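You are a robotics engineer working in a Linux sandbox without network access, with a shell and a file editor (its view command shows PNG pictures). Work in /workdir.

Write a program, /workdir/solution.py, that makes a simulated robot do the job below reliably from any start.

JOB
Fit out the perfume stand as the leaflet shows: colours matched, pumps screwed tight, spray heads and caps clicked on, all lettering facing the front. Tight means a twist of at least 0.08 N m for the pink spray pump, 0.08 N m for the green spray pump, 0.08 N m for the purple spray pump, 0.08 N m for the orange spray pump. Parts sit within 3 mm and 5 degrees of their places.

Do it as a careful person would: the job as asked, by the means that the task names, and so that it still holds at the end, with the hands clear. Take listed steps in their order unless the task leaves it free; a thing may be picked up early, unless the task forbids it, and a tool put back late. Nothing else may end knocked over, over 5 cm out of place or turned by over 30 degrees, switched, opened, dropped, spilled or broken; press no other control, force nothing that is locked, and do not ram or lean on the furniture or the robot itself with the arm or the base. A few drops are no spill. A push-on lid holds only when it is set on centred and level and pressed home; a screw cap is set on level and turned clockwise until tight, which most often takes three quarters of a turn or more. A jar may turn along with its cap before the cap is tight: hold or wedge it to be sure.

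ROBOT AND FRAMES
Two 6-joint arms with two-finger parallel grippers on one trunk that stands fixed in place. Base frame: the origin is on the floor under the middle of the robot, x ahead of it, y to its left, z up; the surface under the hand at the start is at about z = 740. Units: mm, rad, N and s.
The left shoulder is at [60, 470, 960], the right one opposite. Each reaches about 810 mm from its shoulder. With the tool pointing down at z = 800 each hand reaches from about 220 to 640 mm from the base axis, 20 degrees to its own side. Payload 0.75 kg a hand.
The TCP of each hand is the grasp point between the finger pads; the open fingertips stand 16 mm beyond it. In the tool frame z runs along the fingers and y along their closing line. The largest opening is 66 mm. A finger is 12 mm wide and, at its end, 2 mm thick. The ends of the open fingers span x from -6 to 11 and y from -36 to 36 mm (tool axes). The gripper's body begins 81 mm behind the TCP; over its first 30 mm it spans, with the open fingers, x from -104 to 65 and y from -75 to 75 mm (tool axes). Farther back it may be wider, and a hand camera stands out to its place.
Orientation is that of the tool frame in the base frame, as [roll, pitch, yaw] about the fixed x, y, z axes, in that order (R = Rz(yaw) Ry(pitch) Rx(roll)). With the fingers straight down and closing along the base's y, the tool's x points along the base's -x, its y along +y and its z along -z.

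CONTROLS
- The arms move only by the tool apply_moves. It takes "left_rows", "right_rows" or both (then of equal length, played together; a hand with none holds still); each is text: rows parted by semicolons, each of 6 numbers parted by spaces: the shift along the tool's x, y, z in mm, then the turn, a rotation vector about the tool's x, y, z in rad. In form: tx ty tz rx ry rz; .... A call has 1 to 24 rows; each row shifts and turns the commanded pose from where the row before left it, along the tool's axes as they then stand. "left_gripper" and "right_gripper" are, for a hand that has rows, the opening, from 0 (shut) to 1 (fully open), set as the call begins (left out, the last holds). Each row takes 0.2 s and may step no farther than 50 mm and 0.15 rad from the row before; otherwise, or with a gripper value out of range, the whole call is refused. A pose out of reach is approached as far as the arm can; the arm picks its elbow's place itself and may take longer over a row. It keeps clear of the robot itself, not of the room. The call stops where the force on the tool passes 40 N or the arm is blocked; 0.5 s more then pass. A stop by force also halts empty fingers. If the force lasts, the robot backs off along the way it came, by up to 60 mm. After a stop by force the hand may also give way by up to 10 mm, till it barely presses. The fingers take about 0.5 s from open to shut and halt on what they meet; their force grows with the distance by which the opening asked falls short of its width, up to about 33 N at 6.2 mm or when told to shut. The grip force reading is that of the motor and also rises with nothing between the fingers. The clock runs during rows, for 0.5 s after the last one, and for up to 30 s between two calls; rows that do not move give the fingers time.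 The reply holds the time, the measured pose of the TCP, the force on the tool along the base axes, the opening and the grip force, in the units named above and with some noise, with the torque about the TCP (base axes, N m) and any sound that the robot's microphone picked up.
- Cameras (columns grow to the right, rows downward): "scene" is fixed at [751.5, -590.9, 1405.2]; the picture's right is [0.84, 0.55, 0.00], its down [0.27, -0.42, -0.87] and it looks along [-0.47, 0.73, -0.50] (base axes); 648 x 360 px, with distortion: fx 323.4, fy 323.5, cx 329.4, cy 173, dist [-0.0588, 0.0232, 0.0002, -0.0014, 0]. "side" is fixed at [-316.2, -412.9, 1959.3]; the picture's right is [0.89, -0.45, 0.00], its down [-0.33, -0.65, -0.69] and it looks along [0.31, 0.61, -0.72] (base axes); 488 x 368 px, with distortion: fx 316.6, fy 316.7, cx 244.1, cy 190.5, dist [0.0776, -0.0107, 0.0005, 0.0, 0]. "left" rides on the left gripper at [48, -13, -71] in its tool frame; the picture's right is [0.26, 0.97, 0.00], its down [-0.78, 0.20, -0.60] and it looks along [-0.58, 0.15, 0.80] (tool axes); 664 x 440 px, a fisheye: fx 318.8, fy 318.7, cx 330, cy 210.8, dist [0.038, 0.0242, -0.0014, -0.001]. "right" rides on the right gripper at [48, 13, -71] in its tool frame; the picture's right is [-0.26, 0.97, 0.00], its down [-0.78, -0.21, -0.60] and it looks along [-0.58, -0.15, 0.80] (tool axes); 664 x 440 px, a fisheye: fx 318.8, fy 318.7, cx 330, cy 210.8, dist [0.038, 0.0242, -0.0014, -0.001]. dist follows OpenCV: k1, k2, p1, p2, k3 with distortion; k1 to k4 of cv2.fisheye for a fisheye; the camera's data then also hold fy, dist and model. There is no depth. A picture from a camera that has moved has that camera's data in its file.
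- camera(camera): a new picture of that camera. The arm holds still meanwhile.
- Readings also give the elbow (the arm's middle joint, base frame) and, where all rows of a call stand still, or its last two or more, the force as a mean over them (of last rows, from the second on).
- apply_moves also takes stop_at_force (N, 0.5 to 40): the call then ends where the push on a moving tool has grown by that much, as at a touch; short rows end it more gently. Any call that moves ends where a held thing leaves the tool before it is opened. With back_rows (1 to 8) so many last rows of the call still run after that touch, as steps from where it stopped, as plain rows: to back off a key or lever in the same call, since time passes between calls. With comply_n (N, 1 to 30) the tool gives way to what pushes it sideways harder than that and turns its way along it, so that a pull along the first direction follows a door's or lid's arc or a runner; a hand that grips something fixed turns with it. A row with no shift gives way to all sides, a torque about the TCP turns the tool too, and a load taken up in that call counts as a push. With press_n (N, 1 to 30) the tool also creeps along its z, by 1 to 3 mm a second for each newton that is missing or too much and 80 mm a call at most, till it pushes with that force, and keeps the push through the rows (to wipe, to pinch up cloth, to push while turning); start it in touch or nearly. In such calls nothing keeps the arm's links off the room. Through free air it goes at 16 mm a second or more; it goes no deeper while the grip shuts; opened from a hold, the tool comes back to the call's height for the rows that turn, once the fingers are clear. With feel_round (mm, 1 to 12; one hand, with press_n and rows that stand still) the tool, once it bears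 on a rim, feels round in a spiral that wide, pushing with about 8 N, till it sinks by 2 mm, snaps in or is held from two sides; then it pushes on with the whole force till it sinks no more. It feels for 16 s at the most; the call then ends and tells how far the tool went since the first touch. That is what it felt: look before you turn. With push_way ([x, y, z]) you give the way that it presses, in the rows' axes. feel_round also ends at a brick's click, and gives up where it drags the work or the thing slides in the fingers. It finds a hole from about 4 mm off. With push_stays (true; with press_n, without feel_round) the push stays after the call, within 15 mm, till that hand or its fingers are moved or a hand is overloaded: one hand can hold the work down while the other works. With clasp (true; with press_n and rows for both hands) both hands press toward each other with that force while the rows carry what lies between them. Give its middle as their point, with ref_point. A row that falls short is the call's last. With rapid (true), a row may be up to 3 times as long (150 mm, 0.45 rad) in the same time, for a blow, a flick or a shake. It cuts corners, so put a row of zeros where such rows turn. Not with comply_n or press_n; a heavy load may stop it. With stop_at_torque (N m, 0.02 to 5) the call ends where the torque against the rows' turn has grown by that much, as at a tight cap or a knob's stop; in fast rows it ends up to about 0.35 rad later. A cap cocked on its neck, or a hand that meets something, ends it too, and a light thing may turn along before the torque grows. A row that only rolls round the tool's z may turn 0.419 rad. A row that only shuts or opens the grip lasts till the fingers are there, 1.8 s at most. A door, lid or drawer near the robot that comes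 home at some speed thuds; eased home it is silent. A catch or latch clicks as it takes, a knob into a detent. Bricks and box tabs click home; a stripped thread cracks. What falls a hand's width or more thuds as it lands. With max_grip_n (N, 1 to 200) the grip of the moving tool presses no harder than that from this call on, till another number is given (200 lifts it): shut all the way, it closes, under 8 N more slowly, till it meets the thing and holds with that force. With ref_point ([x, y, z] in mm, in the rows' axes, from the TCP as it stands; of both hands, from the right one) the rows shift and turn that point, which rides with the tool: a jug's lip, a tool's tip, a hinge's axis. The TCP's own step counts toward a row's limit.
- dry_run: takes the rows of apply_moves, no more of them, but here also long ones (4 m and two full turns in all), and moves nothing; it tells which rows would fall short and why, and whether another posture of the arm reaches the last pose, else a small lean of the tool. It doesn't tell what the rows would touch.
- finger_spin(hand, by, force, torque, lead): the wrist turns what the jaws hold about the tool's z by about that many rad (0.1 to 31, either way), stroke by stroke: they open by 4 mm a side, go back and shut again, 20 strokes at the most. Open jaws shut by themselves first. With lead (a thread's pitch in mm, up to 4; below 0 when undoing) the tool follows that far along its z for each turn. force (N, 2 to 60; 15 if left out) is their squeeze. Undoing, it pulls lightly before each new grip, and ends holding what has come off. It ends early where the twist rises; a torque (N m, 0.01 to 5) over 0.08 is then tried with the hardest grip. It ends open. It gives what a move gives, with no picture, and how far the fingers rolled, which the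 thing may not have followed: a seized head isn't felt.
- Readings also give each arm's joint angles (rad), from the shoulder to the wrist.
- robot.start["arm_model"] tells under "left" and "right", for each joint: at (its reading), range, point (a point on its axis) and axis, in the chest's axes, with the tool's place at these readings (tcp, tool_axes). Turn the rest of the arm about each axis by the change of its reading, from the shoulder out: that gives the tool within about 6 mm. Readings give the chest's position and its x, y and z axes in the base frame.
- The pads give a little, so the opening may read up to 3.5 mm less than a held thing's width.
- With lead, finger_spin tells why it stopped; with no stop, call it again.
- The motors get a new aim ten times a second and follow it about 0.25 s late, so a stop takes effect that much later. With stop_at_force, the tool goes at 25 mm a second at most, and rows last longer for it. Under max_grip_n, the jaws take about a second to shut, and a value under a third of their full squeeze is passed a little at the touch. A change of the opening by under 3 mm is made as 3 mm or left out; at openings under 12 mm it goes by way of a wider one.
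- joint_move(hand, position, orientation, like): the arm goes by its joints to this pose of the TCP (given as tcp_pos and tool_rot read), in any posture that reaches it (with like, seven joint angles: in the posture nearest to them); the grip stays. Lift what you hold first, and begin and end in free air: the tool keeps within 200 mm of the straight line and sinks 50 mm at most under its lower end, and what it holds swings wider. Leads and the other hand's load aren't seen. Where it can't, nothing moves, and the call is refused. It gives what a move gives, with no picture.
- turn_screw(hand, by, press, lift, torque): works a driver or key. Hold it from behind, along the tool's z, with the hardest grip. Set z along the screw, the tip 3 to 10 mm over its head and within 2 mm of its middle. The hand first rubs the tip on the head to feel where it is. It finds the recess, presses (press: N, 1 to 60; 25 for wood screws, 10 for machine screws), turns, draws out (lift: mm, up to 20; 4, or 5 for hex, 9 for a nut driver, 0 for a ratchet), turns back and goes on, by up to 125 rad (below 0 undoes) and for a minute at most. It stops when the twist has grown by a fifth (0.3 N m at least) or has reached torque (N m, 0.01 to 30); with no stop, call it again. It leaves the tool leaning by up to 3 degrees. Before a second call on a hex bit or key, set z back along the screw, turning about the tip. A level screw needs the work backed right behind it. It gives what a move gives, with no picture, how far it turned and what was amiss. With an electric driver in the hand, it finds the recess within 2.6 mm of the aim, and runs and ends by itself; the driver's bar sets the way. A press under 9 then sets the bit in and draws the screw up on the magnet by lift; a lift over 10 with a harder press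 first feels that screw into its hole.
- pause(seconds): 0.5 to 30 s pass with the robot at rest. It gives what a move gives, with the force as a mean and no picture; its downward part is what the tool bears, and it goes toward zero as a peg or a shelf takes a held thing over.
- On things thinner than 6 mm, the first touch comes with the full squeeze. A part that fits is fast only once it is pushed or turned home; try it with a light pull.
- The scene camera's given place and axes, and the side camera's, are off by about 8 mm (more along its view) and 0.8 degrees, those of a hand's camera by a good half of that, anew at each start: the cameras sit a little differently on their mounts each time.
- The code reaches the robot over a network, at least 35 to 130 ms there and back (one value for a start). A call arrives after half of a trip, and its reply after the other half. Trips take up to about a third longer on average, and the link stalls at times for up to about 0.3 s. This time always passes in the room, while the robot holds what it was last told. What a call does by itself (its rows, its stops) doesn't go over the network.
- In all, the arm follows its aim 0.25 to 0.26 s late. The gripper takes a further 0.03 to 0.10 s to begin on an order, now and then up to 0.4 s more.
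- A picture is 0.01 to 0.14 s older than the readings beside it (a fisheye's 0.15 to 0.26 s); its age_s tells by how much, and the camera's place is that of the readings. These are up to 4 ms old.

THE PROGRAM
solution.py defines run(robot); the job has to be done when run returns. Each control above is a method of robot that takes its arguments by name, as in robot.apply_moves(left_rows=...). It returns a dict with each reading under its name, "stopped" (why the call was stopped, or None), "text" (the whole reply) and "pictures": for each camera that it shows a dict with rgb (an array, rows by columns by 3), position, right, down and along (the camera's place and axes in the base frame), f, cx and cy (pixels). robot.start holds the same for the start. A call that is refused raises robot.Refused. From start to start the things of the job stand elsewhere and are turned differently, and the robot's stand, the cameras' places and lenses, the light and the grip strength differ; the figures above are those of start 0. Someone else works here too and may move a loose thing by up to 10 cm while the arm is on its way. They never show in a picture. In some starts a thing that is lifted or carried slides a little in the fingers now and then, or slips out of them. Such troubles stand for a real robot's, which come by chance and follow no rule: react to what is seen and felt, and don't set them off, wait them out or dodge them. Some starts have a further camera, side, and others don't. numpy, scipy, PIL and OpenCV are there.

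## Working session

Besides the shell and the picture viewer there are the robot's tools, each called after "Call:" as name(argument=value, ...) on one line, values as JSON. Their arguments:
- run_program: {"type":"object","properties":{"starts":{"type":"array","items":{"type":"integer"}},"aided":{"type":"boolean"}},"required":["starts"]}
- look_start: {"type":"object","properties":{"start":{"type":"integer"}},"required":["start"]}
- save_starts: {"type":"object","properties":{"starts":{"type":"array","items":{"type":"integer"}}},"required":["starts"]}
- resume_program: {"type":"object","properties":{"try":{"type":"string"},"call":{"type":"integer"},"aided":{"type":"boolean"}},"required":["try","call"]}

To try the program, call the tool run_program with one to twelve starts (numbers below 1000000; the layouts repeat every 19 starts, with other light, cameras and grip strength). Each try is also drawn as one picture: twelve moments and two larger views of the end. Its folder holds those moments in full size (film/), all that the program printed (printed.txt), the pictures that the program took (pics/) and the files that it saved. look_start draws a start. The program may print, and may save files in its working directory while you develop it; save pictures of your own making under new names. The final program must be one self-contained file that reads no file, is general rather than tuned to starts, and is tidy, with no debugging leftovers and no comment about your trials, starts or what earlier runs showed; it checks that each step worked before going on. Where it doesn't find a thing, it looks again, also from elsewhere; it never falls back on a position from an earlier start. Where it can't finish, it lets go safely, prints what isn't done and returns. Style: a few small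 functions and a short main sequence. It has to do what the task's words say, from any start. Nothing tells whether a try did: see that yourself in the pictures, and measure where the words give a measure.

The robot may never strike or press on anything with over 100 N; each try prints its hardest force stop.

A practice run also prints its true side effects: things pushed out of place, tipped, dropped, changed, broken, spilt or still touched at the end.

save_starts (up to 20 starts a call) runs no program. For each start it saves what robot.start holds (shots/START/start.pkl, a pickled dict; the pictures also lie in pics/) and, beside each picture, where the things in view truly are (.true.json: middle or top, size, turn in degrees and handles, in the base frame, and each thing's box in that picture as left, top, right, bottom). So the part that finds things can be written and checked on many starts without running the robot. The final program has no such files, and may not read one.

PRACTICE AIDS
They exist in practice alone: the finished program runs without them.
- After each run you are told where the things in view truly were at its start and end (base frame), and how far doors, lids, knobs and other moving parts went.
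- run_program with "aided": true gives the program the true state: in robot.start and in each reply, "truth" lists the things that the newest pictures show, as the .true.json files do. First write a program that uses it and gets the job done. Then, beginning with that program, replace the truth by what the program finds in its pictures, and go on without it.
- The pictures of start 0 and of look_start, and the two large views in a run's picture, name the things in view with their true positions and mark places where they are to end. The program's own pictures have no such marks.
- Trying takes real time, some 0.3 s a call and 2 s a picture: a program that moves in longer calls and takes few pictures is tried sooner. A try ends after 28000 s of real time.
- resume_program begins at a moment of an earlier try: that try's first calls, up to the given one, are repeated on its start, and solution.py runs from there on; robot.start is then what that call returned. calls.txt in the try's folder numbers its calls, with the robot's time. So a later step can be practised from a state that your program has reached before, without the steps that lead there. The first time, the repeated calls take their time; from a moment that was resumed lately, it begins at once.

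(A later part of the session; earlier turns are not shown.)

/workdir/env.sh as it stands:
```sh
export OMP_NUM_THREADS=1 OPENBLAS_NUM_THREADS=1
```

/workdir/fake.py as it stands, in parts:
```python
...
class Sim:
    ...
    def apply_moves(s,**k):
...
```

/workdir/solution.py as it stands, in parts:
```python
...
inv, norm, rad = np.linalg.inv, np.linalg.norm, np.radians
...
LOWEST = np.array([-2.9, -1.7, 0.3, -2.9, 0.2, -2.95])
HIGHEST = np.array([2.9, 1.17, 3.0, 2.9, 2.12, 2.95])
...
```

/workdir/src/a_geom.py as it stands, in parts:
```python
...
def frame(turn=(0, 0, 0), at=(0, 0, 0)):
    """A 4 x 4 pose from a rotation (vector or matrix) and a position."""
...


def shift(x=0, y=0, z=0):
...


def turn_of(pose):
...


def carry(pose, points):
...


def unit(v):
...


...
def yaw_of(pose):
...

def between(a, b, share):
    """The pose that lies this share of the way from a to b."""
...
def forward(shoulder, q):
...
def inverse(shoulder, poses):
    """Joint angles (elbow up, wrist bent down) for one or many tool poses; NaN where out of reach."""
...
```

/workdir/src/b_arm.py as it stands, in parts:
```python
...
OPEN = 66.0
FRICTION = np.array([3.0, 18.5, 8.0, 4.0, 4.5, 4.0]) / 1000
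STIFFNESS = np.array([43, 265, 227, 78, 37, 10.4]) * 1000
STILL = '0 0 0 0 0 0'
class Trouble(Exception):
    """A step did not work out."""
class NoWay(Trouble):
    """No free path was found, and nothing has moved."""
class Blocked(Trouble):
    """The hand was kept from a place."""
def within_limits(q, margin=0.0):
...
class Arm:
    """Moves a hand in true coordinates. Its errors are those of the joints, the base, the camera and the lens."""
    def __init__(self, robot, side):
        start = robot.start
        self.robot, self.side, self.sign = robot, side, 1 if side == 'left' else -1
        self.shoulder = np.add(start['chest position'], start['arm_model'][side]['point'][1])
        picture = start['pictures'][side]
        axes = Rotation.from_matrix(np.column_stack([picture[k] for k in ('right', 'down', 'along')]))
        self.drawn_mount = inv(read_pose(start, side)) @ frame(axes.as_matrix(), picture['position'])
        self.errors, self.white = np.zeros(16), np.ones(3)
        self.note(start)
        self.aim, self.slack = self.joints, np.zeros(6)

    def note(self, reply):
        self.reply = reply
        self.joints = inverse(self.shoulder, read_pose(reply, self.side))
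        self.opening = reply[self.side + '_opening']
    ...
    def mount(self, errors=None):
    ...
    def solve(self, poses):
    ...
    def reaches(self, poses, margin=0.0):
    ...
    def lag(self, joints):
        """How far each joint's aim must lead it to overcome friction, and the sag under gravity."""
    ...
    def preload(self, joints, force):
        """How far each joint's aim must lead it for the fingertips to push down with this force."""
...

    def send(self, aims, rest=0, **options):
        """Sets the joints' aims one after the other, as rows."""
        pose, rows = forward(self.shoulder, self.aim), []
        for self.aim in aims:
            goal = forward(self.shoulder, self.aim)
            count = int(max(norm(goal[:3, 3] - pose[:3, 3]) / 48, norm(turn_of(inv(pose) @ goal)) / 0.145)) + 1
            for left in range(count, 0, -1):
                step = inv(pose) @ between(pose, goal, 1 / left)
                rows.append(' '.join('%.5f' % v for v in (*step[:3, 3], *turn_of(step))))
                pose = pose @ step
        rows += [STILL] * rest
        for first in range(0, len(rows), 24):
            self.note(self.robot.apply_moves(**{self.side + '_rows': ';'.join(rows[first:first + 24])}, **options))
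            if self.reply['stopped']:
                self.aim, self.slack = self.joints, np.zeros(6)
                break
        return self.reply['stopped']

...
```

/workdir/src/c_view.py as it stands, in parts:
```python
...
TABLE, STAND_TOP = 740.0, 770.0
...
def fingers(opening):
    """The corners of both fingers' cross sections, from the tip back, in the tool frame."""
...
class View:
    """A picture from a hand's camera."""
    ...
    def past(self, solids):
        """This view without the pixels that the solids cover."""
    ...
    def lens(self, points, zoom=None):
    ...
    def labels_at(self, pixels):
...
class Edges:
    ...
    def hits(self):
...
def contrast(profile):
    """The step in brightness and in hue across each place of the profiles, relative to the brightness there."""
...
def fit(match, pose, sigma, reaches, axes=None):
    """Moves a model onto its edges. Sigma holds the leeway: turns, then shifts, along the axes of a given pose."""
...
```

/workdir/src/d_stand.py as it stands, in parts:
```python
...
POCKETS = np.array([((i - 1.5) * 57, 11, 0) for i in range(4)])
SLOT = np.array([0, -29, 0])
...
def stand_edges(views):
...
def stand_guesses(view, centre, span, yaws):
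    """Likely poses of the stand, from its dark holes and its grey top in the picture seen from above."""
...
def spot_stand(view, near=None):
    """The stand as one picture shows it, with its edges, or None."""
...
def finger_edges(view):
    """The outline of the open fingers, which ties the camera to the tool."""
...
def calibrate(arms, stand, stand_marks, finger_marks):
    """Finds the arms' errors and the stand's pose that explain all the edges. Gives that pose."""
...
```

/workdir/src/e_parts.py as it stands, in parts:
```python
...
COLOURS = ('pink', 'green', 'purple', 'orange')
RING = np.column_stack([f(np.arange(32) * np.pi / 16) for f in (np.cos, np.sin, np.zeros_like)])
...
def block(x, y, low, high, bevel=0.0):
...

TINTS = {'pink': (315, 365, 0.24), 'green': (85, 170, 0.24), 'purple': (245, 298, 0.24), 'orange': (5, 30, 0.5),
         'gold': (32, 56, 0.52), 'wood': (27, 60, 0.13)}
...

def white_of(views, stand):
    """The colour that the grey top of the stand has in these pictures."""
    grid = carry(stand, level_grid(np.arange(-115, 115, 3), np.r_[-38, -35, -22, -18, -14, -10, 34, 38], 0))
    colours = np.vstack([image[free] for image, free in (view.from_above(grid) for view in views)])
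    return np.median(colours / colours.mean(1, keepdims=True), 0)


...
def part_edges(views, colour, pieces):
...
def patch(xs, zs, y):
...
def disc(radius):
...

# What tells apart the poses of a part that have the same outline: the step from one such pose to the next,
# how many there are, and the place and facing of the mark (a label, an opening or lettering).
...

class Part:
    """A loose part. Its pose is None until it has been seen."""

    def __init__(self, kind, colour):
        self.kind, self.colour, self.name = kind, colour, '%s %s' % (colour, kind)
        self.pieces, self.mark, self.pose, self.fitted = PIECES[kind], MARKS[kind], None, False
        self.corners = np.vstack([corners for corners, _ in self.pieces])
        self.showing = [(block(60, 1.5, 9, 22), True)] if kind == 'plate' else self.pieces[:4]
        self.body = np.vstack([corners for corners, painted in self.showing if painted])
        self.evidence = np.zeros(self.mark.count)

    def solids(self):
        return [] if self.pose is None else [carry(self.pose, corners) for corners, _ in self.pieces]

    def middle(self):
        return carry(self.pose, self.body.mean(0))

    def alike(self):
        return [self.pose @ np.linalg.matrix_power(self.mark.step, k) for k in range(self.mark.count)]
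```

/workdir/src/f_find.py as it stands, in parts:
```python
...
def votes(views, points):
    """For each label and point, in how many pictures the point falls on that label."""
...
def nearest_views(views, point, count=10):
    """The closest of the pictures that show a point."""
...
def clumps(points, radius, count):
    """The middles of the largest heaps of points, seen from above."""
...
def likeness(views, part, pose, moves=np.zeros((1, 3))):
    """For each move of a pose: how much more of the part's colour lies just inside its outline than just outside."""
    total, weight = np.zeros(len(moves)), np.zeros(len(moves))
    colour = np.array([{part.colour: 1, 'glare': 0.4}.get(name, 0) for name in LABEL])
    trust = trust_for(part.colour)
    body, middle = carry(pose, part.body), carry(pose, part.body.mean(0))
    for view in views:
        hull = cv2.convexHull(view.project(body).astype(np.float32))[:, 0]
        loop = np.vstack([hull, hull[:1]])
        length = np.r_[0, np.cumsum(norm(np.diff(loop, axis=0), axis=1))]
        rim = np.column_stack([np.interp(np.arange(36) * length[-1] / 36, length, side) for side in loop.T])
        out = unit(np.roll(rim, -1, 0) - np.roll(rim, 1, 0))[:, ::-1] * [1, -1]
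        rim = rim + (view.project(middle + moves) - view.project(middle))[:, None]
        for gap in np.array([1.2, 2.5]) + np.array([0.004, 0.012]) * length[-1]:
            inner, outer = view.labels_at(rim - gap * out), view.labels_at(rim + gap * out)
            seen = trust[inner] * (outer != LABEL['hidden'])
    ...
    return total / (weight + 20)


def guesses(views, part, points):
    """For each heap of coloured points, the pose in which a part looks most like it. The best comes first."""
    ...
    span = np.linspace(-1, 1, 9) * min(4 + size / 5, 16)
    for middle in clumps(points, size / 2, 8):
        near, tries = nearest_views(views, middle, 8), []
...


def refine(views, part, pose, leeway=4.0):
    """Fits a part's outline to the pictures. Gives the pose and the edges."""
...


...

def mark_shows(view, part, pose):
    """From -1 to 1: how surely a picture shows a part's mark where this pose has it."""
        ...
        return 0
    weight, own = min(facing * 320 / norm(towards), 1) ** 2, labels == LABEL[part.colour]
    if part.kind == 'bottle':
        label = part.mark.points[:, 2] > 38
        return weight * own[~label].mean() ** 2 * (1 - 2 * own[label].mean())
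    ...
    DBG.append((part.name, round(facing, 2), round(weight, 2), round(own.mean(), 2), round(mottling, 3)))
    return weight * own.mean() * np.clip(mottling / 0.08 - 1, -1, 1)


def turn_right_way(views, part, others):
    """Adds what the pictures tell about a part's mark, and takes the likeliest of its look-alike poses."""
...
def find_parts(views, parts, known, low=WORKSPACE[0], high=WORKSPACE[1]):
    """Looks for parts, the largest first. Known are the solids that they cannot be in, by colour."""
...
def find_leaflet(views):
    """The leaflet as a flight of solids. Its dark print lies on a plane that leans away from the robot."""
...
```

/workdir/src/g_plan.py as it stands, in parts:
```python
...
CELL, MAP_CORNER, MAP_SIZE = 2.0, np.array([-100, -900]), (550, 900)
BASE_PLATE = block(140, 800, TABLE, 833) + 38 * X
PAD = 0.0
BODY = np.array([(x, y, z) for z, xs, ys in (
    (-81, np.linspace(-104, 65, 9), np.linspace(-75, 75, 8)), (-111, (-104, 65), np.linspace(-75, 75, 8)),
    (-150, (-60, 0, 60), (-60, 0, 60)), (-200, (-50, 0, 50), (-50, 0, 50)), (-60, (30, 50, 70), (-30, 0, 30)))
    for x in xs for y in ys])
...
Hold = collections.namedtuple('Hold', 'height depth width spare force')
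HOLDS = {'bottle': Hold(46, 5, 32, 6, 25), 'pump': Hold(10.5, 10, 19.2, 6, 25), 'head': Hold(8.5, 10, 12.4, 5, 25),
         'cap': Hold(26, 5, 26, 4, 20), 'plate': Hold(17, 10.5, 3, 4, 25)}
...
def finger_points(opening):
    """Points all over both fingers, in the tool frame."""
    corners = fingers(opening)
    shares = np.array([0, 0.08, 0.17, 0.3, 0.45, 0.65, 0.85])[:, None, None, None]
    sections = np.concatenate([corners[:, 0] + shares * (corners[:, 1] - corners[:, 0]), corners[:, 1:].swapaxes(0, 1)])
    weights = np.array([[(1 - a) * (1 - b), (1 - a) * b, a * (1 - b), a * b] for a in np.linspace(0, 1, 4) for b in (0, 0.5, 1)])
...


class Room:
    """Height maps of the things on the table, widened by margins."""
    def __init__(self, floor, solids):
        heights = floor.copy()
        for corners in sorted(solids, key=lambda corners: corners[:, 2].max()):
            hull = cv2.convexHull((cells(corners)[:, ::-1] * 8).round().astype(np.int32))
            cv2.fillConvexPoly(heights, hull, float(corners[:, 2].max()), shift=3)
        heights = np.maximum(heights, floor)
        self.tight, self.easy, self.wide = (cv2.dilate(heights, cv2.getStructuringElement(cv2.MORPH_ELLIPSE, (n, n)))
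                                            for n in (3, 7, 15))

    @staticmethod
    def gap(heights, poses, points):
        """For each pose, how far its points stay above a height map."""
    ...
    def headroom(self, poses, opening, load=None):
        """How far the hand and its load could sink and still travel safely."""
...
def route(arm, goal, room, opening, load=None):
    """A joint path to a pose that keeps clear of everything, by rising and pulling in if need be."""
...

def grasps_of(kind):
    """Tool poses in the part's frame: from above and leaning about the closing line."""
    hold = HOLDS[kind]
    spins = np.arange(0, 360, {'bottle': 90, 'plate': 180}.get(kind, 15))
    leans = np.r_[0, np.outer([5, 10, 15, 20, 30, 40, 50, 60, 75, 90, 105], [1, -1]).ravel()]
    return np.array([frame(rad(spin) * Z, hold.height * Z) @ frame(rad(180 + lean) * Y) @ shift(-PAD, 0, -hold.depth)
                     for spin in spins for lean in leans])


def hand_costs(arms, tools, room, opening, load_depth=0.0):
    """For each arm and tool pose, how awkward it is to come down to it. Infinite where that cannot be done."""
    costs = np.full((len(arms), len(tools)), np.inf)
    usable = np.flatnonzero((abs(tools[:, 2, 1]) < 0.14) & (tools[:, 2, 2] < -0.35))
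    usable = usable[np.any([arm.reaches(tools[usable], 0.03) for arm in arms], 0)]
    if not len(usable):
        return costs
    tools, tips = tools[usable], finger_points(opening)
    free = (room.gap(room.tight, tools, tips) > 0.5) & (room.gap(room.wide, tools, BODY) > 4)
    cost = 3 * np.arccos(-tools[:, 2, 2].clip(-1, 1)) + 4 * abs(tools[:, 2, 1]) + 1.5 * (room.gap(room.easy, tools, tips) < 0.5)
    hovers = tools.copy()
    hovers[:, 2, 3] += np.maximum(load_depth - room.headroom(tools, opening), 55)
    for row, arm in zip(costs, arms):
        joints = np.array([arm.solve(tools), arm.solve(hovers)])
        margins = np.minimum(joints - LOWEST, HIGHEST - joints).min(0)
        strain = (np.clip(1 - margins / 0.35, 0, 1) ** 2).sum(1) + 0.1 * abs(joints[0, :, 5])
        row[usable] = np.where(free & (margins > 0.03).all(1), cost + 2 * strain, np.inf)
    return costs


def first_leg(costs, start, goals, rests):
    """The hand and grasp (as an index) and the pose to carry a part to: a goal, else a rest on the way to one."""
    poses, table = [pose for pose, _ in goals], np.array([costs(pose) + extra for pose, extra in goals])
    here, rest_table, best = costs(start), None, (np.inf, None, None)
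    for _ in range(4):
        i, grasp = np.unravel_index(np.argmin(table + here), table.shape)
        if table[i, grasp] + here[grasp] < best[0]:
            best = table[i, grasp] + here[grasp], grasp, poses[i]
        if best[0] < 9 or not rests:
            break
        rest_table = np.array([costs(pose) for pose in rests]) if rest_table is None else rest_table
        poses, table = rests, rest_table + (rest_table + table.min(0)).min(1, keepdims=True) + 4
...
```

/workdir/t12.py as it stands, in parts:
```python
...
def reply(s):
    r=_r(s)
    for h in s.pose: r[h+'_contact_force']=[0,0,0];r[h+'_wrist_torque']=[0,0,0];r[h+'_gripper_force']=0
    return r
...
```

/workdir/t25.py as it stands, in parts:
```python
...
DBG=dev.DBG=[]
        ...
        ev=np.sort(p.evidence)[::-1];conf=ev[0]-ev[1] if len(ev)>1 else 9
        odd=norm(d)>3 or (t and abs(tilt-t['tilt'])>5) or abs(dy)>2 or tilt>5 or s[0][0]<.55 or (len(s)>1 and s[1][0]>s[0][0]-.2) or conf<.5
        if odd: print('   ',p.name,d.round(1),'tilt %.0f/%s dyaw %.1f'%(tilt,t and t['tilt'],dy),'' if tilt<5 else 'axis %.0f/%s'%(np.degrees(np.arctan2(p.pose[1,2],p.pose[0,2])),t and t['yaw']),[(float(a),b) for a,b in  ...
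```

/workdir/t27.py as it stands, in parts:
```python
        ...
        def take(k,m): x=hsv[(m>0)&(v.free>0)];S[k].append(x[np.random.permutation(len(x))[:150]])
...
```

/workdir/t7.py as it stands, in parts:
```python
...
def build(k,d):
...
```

View /workdir/v/m.png

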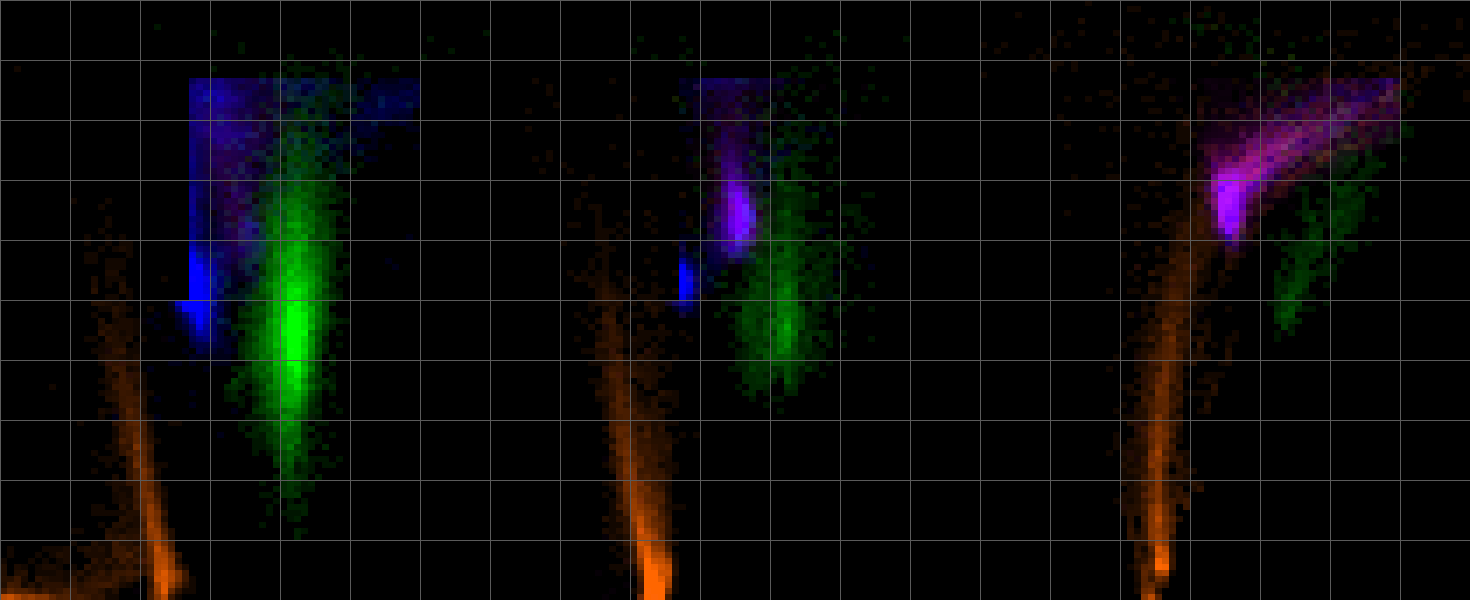

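```bash
cd /workdir && . ./env.sh && python3 - <<'E'
p='/workdir/src/e_parts.py';s=open(p).read()
a=s.index("TINTS = {");b=s.index("def white_of")
s=s[:a]+'''# Name, range of hue, least saturation and least brightness. Later lines overrule earlier ones.
TINTS = (('glare', 0, 360, -1, 240), ('wood', 24, 60, 0.13, 0), ('gold', 35, 56, 0.43, 0), ('pink', 315, 365, 0.24, 0),
         ('green', 85, 170, 0.24, 0), ('purple', 245, 298, 0.24, 0), ('orange', 5, 23, 0.42, 0), ('orange', 5, 31, 0.62, 0),
         ('orange', 5, 35, 0.43, 215))
LABEL = {name: i for i, name in enumerate([*COLOURS, 'gold', 'wood', 'grey', 'glare', 'hidden'])}


def labels_of(colours, white):
    """Sorts pixels by hue and saturation."""
    hue, saturation, value = np.moveaxis(cv2.cvtColor((colours / white).astype(np.float32), cv2.COLOR_RGB2HSV), -1, 0)
    labels, brightness = np.full(hue.shape, LABEL['grey'], np.uint8), colours.max(-1)
    saturation[saturation * value < 7] = 0
    for name, low, high, least, dimmest in TINTS:
        labels[((hue - low) % 360 < high - low) & (saturation > least) & (brightness > dimmest)] = LABEL[name]
    return labels


'''+s[b:]
a=s.index("# What tells apart");b=s.index("class Part:")
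s=s[:a]+'''# What tells apart the poses of a part that have the same outline: the step from one such pose to the next and
# their number; then the place, facing and size of the mark (a label, an opening or lettering), and its contrast.
Mark = collections.namedtuple('Mark', 'step count points facing size contrast')
MARKS = {'bottle': Mark(frame(np.pi / 2 * Z), 4, patch(np.linspace(-9, 9, 6), [23, 26, 29, 41, 45, 49], -15.9), -Y, 20, 0),
         'pump': Mark(np.eye(4), 1, disc(9), -Z, 0, 1),
         'head': Mark(frame(np.pi * X, 14.2 * Z), 2, disc(4), -Z, 8, 0.1),
         'cap': Mark(frame(np.pi * X, 39.4 * Z), 2, disc(10), -Z, 20, 0.14),
         'plate': Mark(frame(np.pi * Z), 2, patch(np.linspace(-45, 45, 46), [11.5, 13, 14.5], -1.5), -Y, 8, 0.1)}


'''+s[b:]
s=s.replace("""        self.showing = [(block(60, 1.5, 9, 22), True)] if kind == 'plate' else self.pieces[:4]
        self.body = np.vstack([corners for corners, painted in self.showing if painted])
        self.evidence = np.zeros(self.mark.count)
""","""        self.top = [(block(60, 1.5, 9, 22), True)] if kind == 'plate' else self.pieces[:4]
        self.body = np.vstack([corners for corners, painted in self.top if painted])
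        self.evidence = np.zeros(self.mark.count)
""")
open(p,'w').write(s)
p='/workdir/src/f_find.py';s=open(p).read()
s=s.replace("for gap in np.array([1.2, 2.5]) + np.array([0.004, 0.012]) * length[-1]:","for gap in np.array([1, 1.5]) + np.array([0.1, 0.3]) * cv2.contourArea(hull) / length[-1]:")
a=s.index("def refine(");b=s.index("def mark_shows")
s=s[:a]+'''def refine(views, part, pose, reaches=(10, 7, 5, 3, 2, 2)):
    """Fits a part's outline to the pictures. Gives the pose and the number of points that then lie on edges."""
    tilt, pieces = (0.002, part.top) if abs(pose[2, 2]) > 0.99 else (0.08, part.pieces)
    pose, edges, _ = fit(part_edges(views, part.colour, pieces), pose, [tilt, tilt, 0.12, 4, 4, 1.5], reaches,
                         shift(*carry(pose, part.body.mean(0))))
    return pose, sum(marks.hits().sum() for marks in edges)


def reversals(part, pose):
    """The poses of a lying part that only its unpainted pieces tell apart."""
    turns = {'bottle': 2, 'pump': 18}.get(part.kind, 1) if pose[2, 2] < 0.5 else 1
    middle = shift(*carry(pose, part.body.mean(0)))
    return [middle @ frame(2 * np.pi * i / turns * Z) @ inv(middle) @ pose for i in range(turns)]


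def recognise(views, part, points):
    """Gives a part the pose at which the pictures show it, or None."""
    part.pose, part.evidence = None, np.zeros(part.mark.count)
    for guess in guesses(views, part, points)[:2]:
        near = nearest_views(views, carry(guess, part.body.mean(0)), 8)
        pose = max((refine(near[:5], part, pose, (8, 5, 3)) for pose in reversals(part, guess)), key=lambda found: found[1])[0]
        pose = refine(near, part, pose)[0]
        DBG.append((part.name, round(likeness(near, part, pose)[0], 2), len(near)))
        if likeness(near, part, pose)[0] > 0.42:
            part.pose = pose
            return


'''+s[b:]
s=s.replace("""    weight, own = min(facing * 320 / norm(towards), 1) ** 2, labels == LABEL[part.colour]
""","""    weight, own = min(facing * part.mark.size * 27 / norm(towards), 1) ** 2, labels == LABEL[part.colour]
""").replace("part.mark.points[:, 2] > 38","part.mark.points[:, 2] > 35")
s=s.replace("return weight * own.mean() * np.clip(mottling / 0.08 - 1, -1, 1)","return weight * (own.mean() > 0.35) * np.clip(2 * mottling / part.mark.contrast - 2, -1, 1)")
s=s.replace("clumps(points, size / 2, 8)","clumps(points, size / 2, 10)")
open(p,'w').write(s)
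p='/workdir/t25.py';s=open(p).read()
s=s.replace("or tilt>5 or s[0][0]<.55 or (len(s)>1 and s[1][0]>s[0][0]-.2) or conf<.5","or (tilt>5 and p.kind=='pump') or s[0][0]<.6").replace("norm(d)>3","norm(d)>4").replace("abs(dy)>2","3<abs(dy)<(170 if p.kind=='plate' else 999)")
open(p,'w').write(s)
E
(timeout 560 python3 t25.py 010_start{19,21,22,24,28,29,30} > v/a.txt 2>&1 &  timeout 560 python3 t25.py 010_start{33,35,37} 011_start12 012_start{1,4} > v/b.txt 2>&1; wait); cat v/a.txt v/b.txt
```

```text
010_start19 29
010_start21 27
010_start22 31
    pink bottle [-2.7  2.4  1. ] tilt 0/0 dyaw -89.4  [(0.82, 8)] [ 0.   0.  -1.4 -7.6]
    pink head [ 2.2 -2.4 -0.4] tilt 86/0 dyaw 0.0 axis 104/-115.0 [(0.44, 7)] [ 0.  -0.2]
    orange head [ 0. -0.  0.] tilt 0/None dyaw 0.0  [(0.47, 8)] [ 0.  -0.3]
    gold plate [-2.4  1.1 -0.6] tilt 0/0 dyaw -179.6  [(0.51, 8)] [-0. -0.]
010_start24 28
010_start28 30
    pink bottle [-0.8  3.6  0.1] tilt 0/0 dyaw -91.6  [(0.85, 8)] [ 0.   0.  -2.7 -6.9]
    pink pump [1.9 0.7 1.7] tilt 99/99 dyaw 0.0 axis -71/-142.0 [(0.78, 8)] [0.]
010_start29 32
    purple pump [-0.2 -1.6  0.1] tilt 99/99 dyaw 0.0 axis 69/156.0 [(0.56, 8)] [0.]
    pink head [-1.8 -0.6  0.9] tilt 0/0 dyaw 0.0  [(0.48, 7)] [0. 0.]
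    gold plate [1.3 1.6 2.5] tilt 0/0 dyaw 179.4  [(0.52, 8)] [0. 0.]
010_start30 28
    green bottle [-0.4 -0.3  1.1] tilt 0/0 dyaw -89.8  [(0.78, 8)] [ 0.   0.  -0.9 -2.8]
    purple bottle [0.4 0.2 0.3] tilt 89/90 dyaw 0.0 axis -62/-153.0 [(0.48, 8)] [12.7 -1.2  0.   0. ]
    purple pump [-0.9  0.6  0.4] tilt 103/102 dyaw 0.0 axis -111/-113.0 [(0.83, 8)] [0.]
010_start33 30
    pink bottle [1.7 0.7 0.4] tilt 0/0 dyaw -90.5  [(0.8, 8)] [  0.    0.   -2.3 -10.6]
    orange bottle [0.7 1.4 1. ] tilt 0/0 dyaw -90.2  [(0.83, 8)] [ 0.   0.  -4.5 -5.3]
010_start35 32
    pink bottle [ 2.5 -1.5  2. ] tilt 0/0 dyaw -91.4  [(0.79, 8)] [ 0.   0.  -2.4 -7.3]
010_start37 30
    pink bottle [-0.2  0.6  0.1] tilt 0/0 dyaw -90.2  [(0.76, 8)] [ 0.   0.  -5.4 -6.9]
    purple bottle [-0.6  2.1 -0.1] tilt 90/90 dyaw 0.0 axis 20/-69.0 [(0.53, 8)] [ 5.4 -0.9  0.   0. ]
    gold plate [-0.9  0.2 -0.3] tilt 0/0 dyaw -179.7  [(0.46, 7)] [-0. -0.]
011_start12 30
012_start1 27
    pink bottle [-1.3  2.4  0.7] tilt 0/0 dyaw 3.0  [(0.77, 8)] [ 0.   0.  -7.8 -2.2]
    green bottle [-1.9  0.6  0.7] tilt 0/0 dyaw 3.1  [(0.84, 8)] [ 0.2 -6.5 -0.5  0. ]
012_start4 29
    pink bottle [1.  0.4 0.9] tilt 0/0 dyaw -90.7  [(0.78, 8)] [ 0.   0.  -6.  -2.7]
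```

```bash
cd /workdir
grep -n -A32 SCREW runs/012_start0/trace.txt | cut -c1-150 | head -50; grep -A22 "PICK.*head" runs/012_start12/trace.txt | cut -c1-170 | head -12;  grep -E "push None|push .* (6|9|12|15|18)|snap" runs/012_start12/trace.txt runs/011_start0/trace.txt| cut -c1-170 | head -30
```

```text
PICK purple head right lean 0.0
   TRUE purple head ([338.0, -347.0, 755.0], -33.0, 0, [748.0, 762.0])
   measure purple head [-2.41 -0.39 -0.28] [0.12 0.1  0.35] [(34, 41), (29, 40)]
330 down [-0.43 -0.02 -0.49] [ 0.2 -0.2  0.1] F[2. 2. 5.] M0.01 o22.7 g0  
332 shut [-0.52  0.09 -0.59] [ 0.2 -0.2  0.1] F[ 0. -0.  5.] M-0.03 o12.2 g23  
334 lifted [-1.21  0.08 -0.71] [0.1 0.8 0.3] F[-4. -1. -8.] M0.02 o12.2 g23  
   TRUE purple head ([444.0, -81.0, 892.0], -13.0, 1, [885.0, 900.0])
   in hand [0.43 0.05 0.03] [-0.15  0.56 -0.01] [0.54 0.14 0.74] [(27, 31)]
   in hand [ 0.19 -0.06  0.33] [-0.07 -0.27 -0.  ] [0.54 0.13 0.74] [(31, 31)]
   stand [-0.4  -0.31  0.69] [-0.05 -0.01 -0.13] [0.07 0.15 0.24] [(47, 47), (86, 94), (57, 57), (71, 101)]
   site [-0.66 -0.33  1.99] [-0.69 -0.29  1.99] [0.16 0.15 0.29] [(73, 88), (10, 18), (78, 87), (13, 18)]
347 above [-1.03  0.34  5.41] [-0.1  0.7  0. ] F[-5. -6.  2.] M0.07 o12.0 g23  
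runs/012_start12/trace.txt:350 push 0.3 3 [0.95 0.41 0.32] [ 0.2 -0.2 -0.2] F[2. 4. 6.] M0.0 o12.0 g23  
runs/012_start12/trace.txt:368 push 0.5 3 [ 0.05 -0.66 -0.22] [-0.1  0.2  0. ] F[-0. -1.  6.] M0.0 o12.0 g23  
runs/012_start12/trace.txt:369 push -1.2 6 [ 0.15 -0.08 -0.84] [-0.1 -0.1  0. ] F[3. 4. 9.] M0.03 o12.0 g23  
runs/012_start12/trace.txt:371 push -1.8 9 [-0.22 -0.36 -3.1 ] [0.2 0.2 0. ] F[-2. -2. 10.] M0.0 o12.0 g23  
runs/012_start12/trace.txt:372 push -4.1 12 [-0.   -0.25 -6.52] [-0.3  0.1  0. ] F[ 0. -1. 12.] M-0.02 o12.0 g23  heard: snap
runs/011_start0/trace.txt:157 push -6.0 0 [ 0.46 -0.58  1.95] [-0.2 -0.1  0. ] F[-2.  2. 15.] M0.06 o31.3 g23  
runs/011_start0/trace.txt:160 push 1.0 10 [ 0.36 -0.36  1.94] [-0.2 -0.2 -0.2] F[-2.  0. 15.] M0.06 o31.3 g23  
runs/011_start0/trace.txt:162 push 0.9 15 [ 0.28 -0.26  1.85] [-0.4 -0.2 -0.2] F[-1.  1. 19.] M0.04 o31.3 g23  
runs/011_start0/trace.txt:207 push 52.0 0 [-0.04 -0.47 49.64] [-0.   0.3  0. ] F[4. 6. 5.] M-0.01 o18.7 g22  
runs/011_start0/trace.txt:211 push 18.0 0 [ 1.25 -0.03 15.14] [-0.3  0.2 -0.2] F[5. 7. 4.] M0.06 o18.7 g22  
runs/011_start0/trace.txt:215 push 3.0 0 [1.69 0.87 3.36] [ 0.3 -0.2 -0.3] F[ 9. 14. 11.] M0.04 o18.7 g23  
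runs/011_start0/trace.txt:216 push 2.4 4 [1.4  0.57 3.36] [ 0.2 -0.1 -0.2] F[11. 17. 12.] M0.02 o18.7 g22  
```

```bash
cd /workdir && for s in 12 1; do grep -A45 SCREW runs/012_start$s/trace.txt | grep -v TRUE | cut -c1-130 | head -26; done; ls runs/012_start12; grep -E -A14 "PICK.*(cap|plate)" runs/011_start0/trace.txt | cut -c1-150 | tail -50
```

```text
SCREW right 0 22
234 at pump [ 1.34 -0.39 -0.42] [ 0.2 -0.1  0.1] F[2. 2. 2.] M0.0 o31.3 g0  
236 shut [ 1.14 -0.68 -0.82] [ 0.1 -0.   0.1] F[0. 2. 4.] M0.03 o18.9 g10  
240 turn 75 lag 7.3 [-0.07 -1.45 -1.32] [-0.1  0.4  0.2] F[4. 6. 4.] M0.09 o18.9 g11  
243 turn 150 lag 12.1 [ 0.83 -0.97 -0.52] [0.1 0.1 0.5] F[-0.  1. -6.] M0.06 o18.9 g10  
247 turn 225 lag 10.7 [ 0.45 -0.46 -2.31] [0.1 0.1 0.5] F[-1.  0.  4.] M0.08 o18.9 g10  
251 turn 300 lag 9.0 [ 0.35 -0.57 -1.61] [0.2 0.  0.4] F[ 0. -0. -7.] M0.03 o18.9 g10  
252 turn 315 lag 8.0 [1.23 0.33 1.6 ] [0.2 0.1 0.3] F[-1. -1. -8.] M0.13 o18.9 g10  
271 back [-0.17  0.32  0.58] [ 0.1 -0.   0.4] F[ 8.  9. -0.] M-0.02 o30.0 g0  
273 shut [-1.52 -1.47  0.33] [-0.6  0.2  0.4] F[8. 9. 2.] M0.01 o18.7 g18  
277 turn 390 lag 4.3 [-3.83 -0.36  0.71] [-0.7  0.2  0.8] F[2. 4. 0.] M0.12 o18.5 g18  
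281 turn 465 lag 3.6 [-0.89  0.64  0.86] [-0.4  0.2  0.4] F[-6. -6.  1.] M0.1 o18.5 g18  
285 turn 540 lag 16.0 [-0.92 -1.07  1.34] [-0.6  0.2  1.1] F[ 4.  5. -7.] M0.14 o18.5 g17  
288 turn 615 lag 14.3 [-0.04 -2.29  2.32] [-0.6 -0.   0.9] F[13. 16. -3.] M0.17 o18.7 g18  
290 turn 630 lag 4.3 [-0.42 -1.67  0.73] [-0.5  0.1  0.3] F[-1. -2.  2.] M0.08 o18.7 g18  
310 back [-0.36  0.83  1.71] [ 0.4  0.2 -0. ] F[ 2.  2. -0.] M0.09 o29.6 g0  
312 shut [-0.56  0.83  1.71] [ 0.4  0.2 -0.2] F[1. 2. 0.] M0.07 o18.5 g30  
316 turn 705 lag 10.2 [-1.17  1.04  1.6 ] [0.3 0.3 0.3] F[-2. -2.  0.] M0.21 o18.5 g30  
PICK purple head right lean 0.0
   measure purple head [-2.41 -0.39 -0.28] [0.12 0.1  0.35] [(34, 41), (29, 40)]
330 down [-0.43 -0.02 -0.49] [ 0.2 -0.2  0.1] F[2. 2. 5.] M0.01 o22.7 g0  
332 shut [-0.52  0.09 -0.59] [ 0.2 -0.2  0.1] F[ 0. -0.  5.] M-0.03 o12.2 g23  
334 lifted [-1.21  0.08 -0.71] [0.1 0.8 0.3] F[-4. -1. -8.] M0.02 o12.2 g23  
   in hand [0.43 0.05 0.03] [-0.15  0.56 -0.01] [0.54 0.14 0.74] [(27, 31)]
   in hand [ 0.19 -0.06  0.33] [-0.07 -0.27 -0.  ] [0.54 0.13 0.74] [(31, 31)]
   stand [-0.4  -0.31  0.69] [-0.05 -0.01 -0.13] [0.07 0.15 0.24] [(47, 47), (86, 94), (57, 57), (71, 101)]
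SCREW left 0 23
189 at pump [-0.39 -0.03  1.01] [ 0.7 -0.2  0.2] F[-10.  12.   1.] M0.0 o31.4 g0  
191 shut [ 0.82 -1.12  1.43] [ 0.4 -0.5  0.2] F[-6.  6.  2.] M0.01 o19.0 g9  
195 turn 75 lag 7.0 [ 0.41 -2.42  1.24] [ 0.4 -0.5  0.2] F[-9.  8.  0.] M0.08 o19.0 g10  
199 turn 150 lag 4.6 [-0.07 -0.92  1.33] [ 0.3 -0.5  0.2] F[  8. -10.  -4.] M0.06 o19.0 g9  
203 turn 225 lag 7.5 [ 1.42 -1.82  0.43] [ 0.6 -0.4  0.3] F[-3.  3.  5.] M0.1 o19.0 g10  
207 turn 300 lag 7.4 [-0.15 -1.34 -0.65] [ 0.3 -0.2  0.5] F[ 12. -13.  -4.] M0.05 o19.0 g10  
209 turn 330 lag 2.5 [-0.08 -0.63  1.23] [ 0.5 -0.2  0.2] F[-4.  3. -7.] M0.07 o18.8 g10  
226 back [-0.18 -0.14  1.12] [-0.7  0.1 -0.2] F[ 0. -1. -3.] M-0.09 o29.8 g0  
229 shut [0.31 0.27 1.5 ] [-0.6 -0.   0.4] F[ 3. -4. -1.] M0.02 o18.7 g18  
232 turn 405 lag 17.0 [-0.21  0.56  1.89] [-0.4  0.   1.1] F[ 4. -5. -1.] M0.08 o18.7 g18  
236 turn 480 lag 21.1 [-0.3   1.25  0.28] [-0.2  0.1  1.3] F[-4.  4.  5.] M0.11 o18.7 g18  
240 turn 555 lag 19.3 [-0.1   1.76  0.46] [-0.2 -0.   1.2] F[ 1. -0.  0.] M0.13 o18.5 g18  
243 turn 630 lag 0.0 [6.58 1.62 4.91] [-0.7 -0.8 24.9] F[ 4. -3. -0.] M-0.01 o0.0 g26 stopped in row 11 (left hand): the held thin
246 turn 660 lag 11.1 [5.84 0.72 3.04] [-1.1 -1.   1. ] F[11. -6.  2.] M0.06 o0.0 g26  
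PICK purple head left lean 20.0
   measure purple head [ 1.04 -2.73  0.19] [0.1  0.11 0.47] [(29, 39), (26, 33)]
271 down [-0.31 -0.67  0.21] [ 0.2  0.8 -0.2] F[-6. 14.  4.] M-0.04 o24.0 g0  
273 shut [ 0.5  -1.86  0.32] [ 0.   0.5 -0.2] F[-7. 16.  3.] M0.05 o11.8 g19  
274 lifted [ 1.13 -0.86  3.32] [-0.1  0.4 -0. ] F[-0. -1. -7.] M0.02 o11.8 g20  
   in hand [0.85 0.17 0.86] [-0.04  0.42 -0.08] [0.61 0.18 0.98] [(24, 28)]
   in hand [0.65 0.16 0.95] [ 0.15 -1.    0.01] [0.69 0.19 1.01] [(16, 28)]
   stand [-0.38  0.01 -0.5 ] [ 0.09 -0.03  0.04] [0.1  0.13 0.31] [(55, 55), (75, 92), (61, 63), (63, 83)]
   site [0.36 0.18 1.1 ] [0.32 0.22 1.1 ] [0.18 0.18 0.45] [(58, 84), (14, 17), (34, 37), (7, 11)]
287 above [ 0.92  1.7  10.48] [-0.  -0.7  0.1] F[ 18. -14.  -2.] M0.01 o11.8 g20  
289 push 4.0 0 [ 0.76 -0.65  3.37] [ 0.  -0.1 -0.3] F[ 4. -2.  8.] M-0.03 o11.8 g20  
calls.txt
dev.pkl
film
film.png
pics
printed.txt
solution.py
trace.txt
```

```bash
cd /workdir && . ./env.sh && python3 - <<'E'
p='/workdir/src/b_arm.py';s=open(p).read()
s=s.replace("FRICTION = np.array([3.0, 18.5, 8.0, 4.0, 4.5, 4.0]) / 1000","FRICTION = np.array([3.0, 18.5, 6.5, 4.0, 3.8, 5.5]) / 1000")
s=s.replace("""        self.errors, self.white = np.zeros(16), np.ones(3)
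        self.note(start)
        self.aim, self.slack = self.joints, np.zeros(6)

    def note(self, reply):
        self.reply = reply
""","""        self.errors, self.white, self.snaps = np.zeros(16), np.ones(3), 0
        self.read(start)
        self.aim = self.joints

    def read(self, reply):
        self.reply, self.snaps = reply, self.snaps + ('snap' in reply['text'].partition('heard')[2])
""")
a=s.index("    def send(")
s=s[:a]+'''    def play(self, rows, **options):
        for first in range(0, len(rows), 24):
            self.read(self.robot.apply_moves(**{self.side + '_rows': ';'.join(rows[first:first + 24])}, **options))
            if self.reply['stopped']:
                self.aim = self.joints
                raise Blocked('the %s arm was %s' % (self.side, self.reply['stopped']))

    def send(self, aims, rest=0, **options):
        """Sets the joints' aims one after the other, as rows."""
        pose, rows = forward(self.shoulder, self.aim), []
        for self.aim in aims:
            goal = forward(self.shoulder, self.aim)
            count = int(max(norm(goal[:3, 3] - pose[:3, 3]) / 48, norm(turn_of(inv(pose) @ goal)) / 0.145)) + 1
            for left in range(count, 0, -1):
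                step = inv(pose) @ between(pose, goal, 1 / left)
                rows.append(' '.join('%.5f' % v for v in (*step[:3, 3], *turn_of(step))))
                pose = pose @ step
        self.play(rows + [STILL] * rest, **options)

    def outcome(self, aims):
        """Where friction leaves the joints after these aims."""
        joints = self.joints
        for aim in aims:
            band, sag = self.lag(joints)
            joints = np.clip(joints, aim - sag - band, aim - sag + band)
        return joints

    def drive(self, aims, rest=0, **options):
        """Sends aims, and learns from where the joints come to rest how far the true aim has strayed."""
        begin, expected = self.joints, self.outcome(aims)
        self.send(aims, rest, **options)
        band, sag = self.lag(self.joints)
        lead = np.where(abs(self.joints - begin) > 0.002, self.aim - expected, self.aim - self.joints) - sag
        self.aim = self.joints + sag + np.clip(lead, -band, band)

    def lead(self, path):
        """The aims that take the joints along a path against their friction."""
        band, sag = self.lag(self.joints)
        last, slack, aims = self.joints, np.clip((self.aim - self.joints - sag) / band, -1, 1), []
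        for q in path:
            moves = abs(q - last) > 0.0008
            slack, last = np.where(moves, np.sign(q - last), slack), np.where(moves, q, last)
            band, sag = self.lag(q)
            aims.append(last + sag + slack * band)
        return aims

    def follow(self, path, rest=0, **options):
        self.drive(self.lead(path), rest, **options)

    def straight(self, goal, step):
        here = self.tool()
        count = int(max(norm(goal[:3, 3] - here[:3, 3]) / step, norm(turn_of(inv(here) @ goal)) / 0.1)) + 1
        path = self.solve(np.array([between(here, goal, (i + 1) / count) for i in range(count)]))
        if not within_limits(path, -0.06).all():
            raise NoWay('the %s hand cannot reach there' % self.side)
        return path

    def line(self, goal, step=12.0, **options):
        self.follow(self.straight(goal, step), **options)

    def glide(self, point, spot):
        """Lowers a point of the tool to a spot, with rows that do not turn: those are the most exact. Gives the miss."""
        aimed, here = forward(self.shoulder, self.aim), carry(self.tool(), point)
        goal = np.r_[spot[:2], min(spot[2], here[2] - 0.2)]
        move = goal - here
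        for _ in range(25):
            aim = inverse(self.shoulder, shift(*move) @ aimed)
            if np.isnan(aim).any():
                raise NoWay('the %s hand cannot reach there' % self.side)
            move = move + 0.7 * (goal - carry(self.tool(self.outcome([aim])), point))
        shares = np.linspace(0, 1, int(norm(move) / 5) + 2)[1:]
        self.drive(inverse(self.shoulder, np.array([shift(*share * move) @ aimed for share in shares])))
        note('glide', move, carry(self.tool(), point) - spot)
        return carry(self.tool(), point) - spot

    def descend(self, goal, point, tolerance):
        """Comes straight down to a pose, and exactly so with one point of the tool."""
        outward = unit((goal[:3, 3] - self.shoulder) * [1, 1, 0])
        self.line(shift(*10 * Z + 0.7 * outward) @ goal)
        note('lead', carry(self.tool(), point) - carry(goal, point))
        for height in (5, 1.8, 0, -0.3, -0.6):
            miss = self.glide(point, carry(goal, point) + height * Z)
            if norm(miss) > 5:
                raise Blocked('the %s hand did not get to its place' % self.side)
            if norm(miss[:2]) < tolerance and miss[2] + height < 0.6:
                break

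    def push(self, height, force):
        """Goes straight down towards a height and ends with a downward force. Gives the height that is left."""
        aims = self.lead(self.straight(shift(z=min(height - self.tool()[2, 3], -1)) @ self.tool(), 3))
        self.send(aims + [aims[-1] + self.preload(self.joints, share * force)
                          for share in np.linspace(0, 1, int(force / 4) + 2)[1:]], 1)
        note('push', force, self.tool()[2, 3] - height, self.reply[self.side + '_contact_force'], self.snaps)
        return self.tool()[2, 3] - height

    def roll(self, angle, step, sink=0.0, **options):
        """Turns the last joint alone. Gives the twist that it is left with."""
        count = int(abs(angle) / step) + 1
        self.aim = inverse(self.shoulder, forward(self.shoulder, self.aim) @ frame(angle * Z, sink * Z))
        self.play(['0 0 %.4f 0 0 %.5f' % (sink / count, angle / count)] * count, **options)
        return self.reply[self.side + '_wrist_torque'][2]

    def relax(self):
        """Takes the load off the joints without moving them."""
        self.send(np.linspace(self.aim, self.joints + self.lag(self.joints)[1], 3)[1:])

    def grip(self, width, rest=3, **options):
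        self.send([], rest, **{self.side + '_gripper': min(width / OPEN, 1)}, **options)
'''
open(p,'w').write(s)

p='/workdir/src/g_plan.py';s=open(p).read()
s=s.replace("PAD = 0.0","PAD = 2.0")
s=s.replace("""    corners = fingers(opening)
    shares""","""    corners = fingers(opening)
    corners[..., 1] = np.clip(corners[..., 1], -opening / 2 - 27, opening / 2 + 27)
    shares""")
s=s.replace("""        heights = floor.copy()
""","""        heights = np.full(MAP_SIZE, floor, np.float32)
""").replace("""        heights = np.maximum(heights, floor)
        self.tight, self.easy, self.wide = (cv2.dilate(heights, cv2.getStructuringElement(cv2.MORPH_ELLIPSE, (n, n)))
                                            for n in (3, 7, 15))
""","""        self.tight, self.easy, self.wide = (
            cv2.dilate(np.maximum(heights, floor + more), cv2.getStructuringElement(cv2.MORPH_ELLIPSE, (size, size)))
            for size, more in ((3, 0), (7, 0), (15, 15)))
""")
s=s.replace("'pump': Hold(10.5, 10, 19.2, 6, 25)","'pump': Hold(10.3, 10, 19.2, 6, 25)")
a=s.index("def grasps_of(")
s=s[:a]+'''def grasps_of(kind):
    """Tool poses in the part's frame, from above and leaning about the closing line, and their extra costs."""
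    hold = HOLDS[kind]
    spins = {'bottle': (0, 90, 180, 270), 'plate': (0, 180)}.get(kind, (90, 270))
    leans = np.r_[0, np.outer([5, 10, 15, 20, 30, 40, 50, 60, 75, 90, 105], [1, -1]).ravel()]
    variants = [(0, 0, 0)] + {'head': [(0, 3, 2)], 'plate': [(20, 0, 0.7), (-20, 0, 0.7)]}.get(kind, [])
    grasps = [(frame(rad(spin) * Z, (aside, 0, hold.height)) @ frame(rad(180 + lean) * Y) @ shift(-PAD, 0, -hold.depth - less),
               extra + abs(lean) / 60) for spin in spins for lean in leans for aside, less, extra in variants]
    return tuple(map(np.array, zip(*grasps)))


def hand_costs(arms, tools, room, opening, level, lift):
    """For each arm and tool pose, how awkward it is to come down to it. Infinite where that cannot be done."""
    costs = np.full((len(arms), len(tools)), np.inf)
    usable = np.flatnonzero((abs(tools[:, 2, 1]) < 0.2) & (tools[:, 2, 2] < -0.35))
    usable = usable[np.any([arm.reaches(tools[usable], 0.03) for arm in arms], 0)]
    if not len(usable):
        return costs
    tools, tips = tools[usable], finger_points(opening)
    free = ((room.gap(room.tight, tools, tips) > 0.5) & (room.gap(room.wide, tools, BODY) > 4)
            & ((tools[:, 2, :3] @ tips.T).min(1) + tools[:, 2, 3] > level))
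    cost = 2 * np.arccos(-tools[:, 2, 2].clip(-1, 1)) + 8 * abs(tools[:, 2, 1]) + 1.5 * (room.gap(room.easy, tools, tips) < 0.5)
    hovers = tools.copy()
    hovers[:, 2, 3] += np.maximum(-room.headroom(tools, opening), lift)
    for row, arm in zip(costs, arms):
        joints = np.array([arm.solve(tools), arm.solve(hovers)])
        margins = np.minimum(joints - LOWEST, HIGHEST - joints).min(0)
        strain = (np.clip(1 - margins / 0.35, 0, 1) ** 2).sum(1) + 0.1 * abs(joints[0, :, 5])
        row[usable] = np.where(free & (margins > 0.03).all(1), cost + 2 * strain, np.inf)
    return costs


def first_leg(costs, start, goal, rests):
    """The hand and grasp (as an index) and the place to carry a part to: the goal, else a rest on the way to it."""
    places, table, here, rest_table = [goal], costs(goal)[None], costs(start), None
    best = np.inf, None, None
    for _ in range(4):
        i, grasp = np.unravel_index(np.argmin(table + here), table.shape)
        if table[i, grasp] + here[grasp] < best[0]:
            best = table[i, grasp] + here[grasp], grasp, places[i]
        if best[0] < 8 or not rests:
            break
        rest_table = np.array([costs(place) for place in rests]) if rest_table is None else rest_table
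        places, table = rests, rest_table + (rest_table + table.min(0)).min(1, keepdims=True) + 4
    if best[1] is None:
        raise Trouble('no hand can take it there')
    note('plan', round(best[0], 1))
    return best[1:]
'''
open(p,'w').write(s)
E
cat > src/h_bench.py <<'E'


# ---------------------------------------------------------------- the bench: moving about and looking

def down(heading=0.0, pitch=0.0, roll=0.0, at=(0, 0, 0)):
    """A pose with the fingers down and the camera looking along the heading."""
    return frame(heading * Z, at) @ frame(-pitch * Y) @ frame(roll * X) @ frame(np.pi * Y)


def gaze(point, distance, heading, pitch, roll=0.0):
    """A tool pose from which the camera sees a point clear of the fingers."""
    return down(heading, pitch, roll, point) @ shift(0.24 * distance - 48, 0, 71 - distance)


def leaning(arm, point, angle):
    """A turn about a point that tips a hand above it back towards the shoulder."""
    return frame(rad(angle) * np.cross(unit((point - arm.shoulder) * [1, 1, 0]), Z), point)


class Bench:
    """The arms and all that is known about the things on the table."""

    def __init__(self, robot):
        self.arms = [Arm(robot, side) for side in ('left', 'right')]
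        self.parts = {(kind, colour): Part(kind, colour) for kind in ('bottle', 'pump', 'head', 'cap') for colour in COLOURS}
        self.parts['plate', 'gold'] = Part('plate', 'gold')
        self.stand, self.fixtures, self.views, self.holes, self.bare = None, [BASE_PLATE], [], [], []
        self.floor, self.out, self.held, self.hold = TABLE + 85, set(self.arms), None, None

    def solids(self, *without):
        return [solid for part in self.parts.values() if part not in without for solid in part.solids()]

    def furniture(self):
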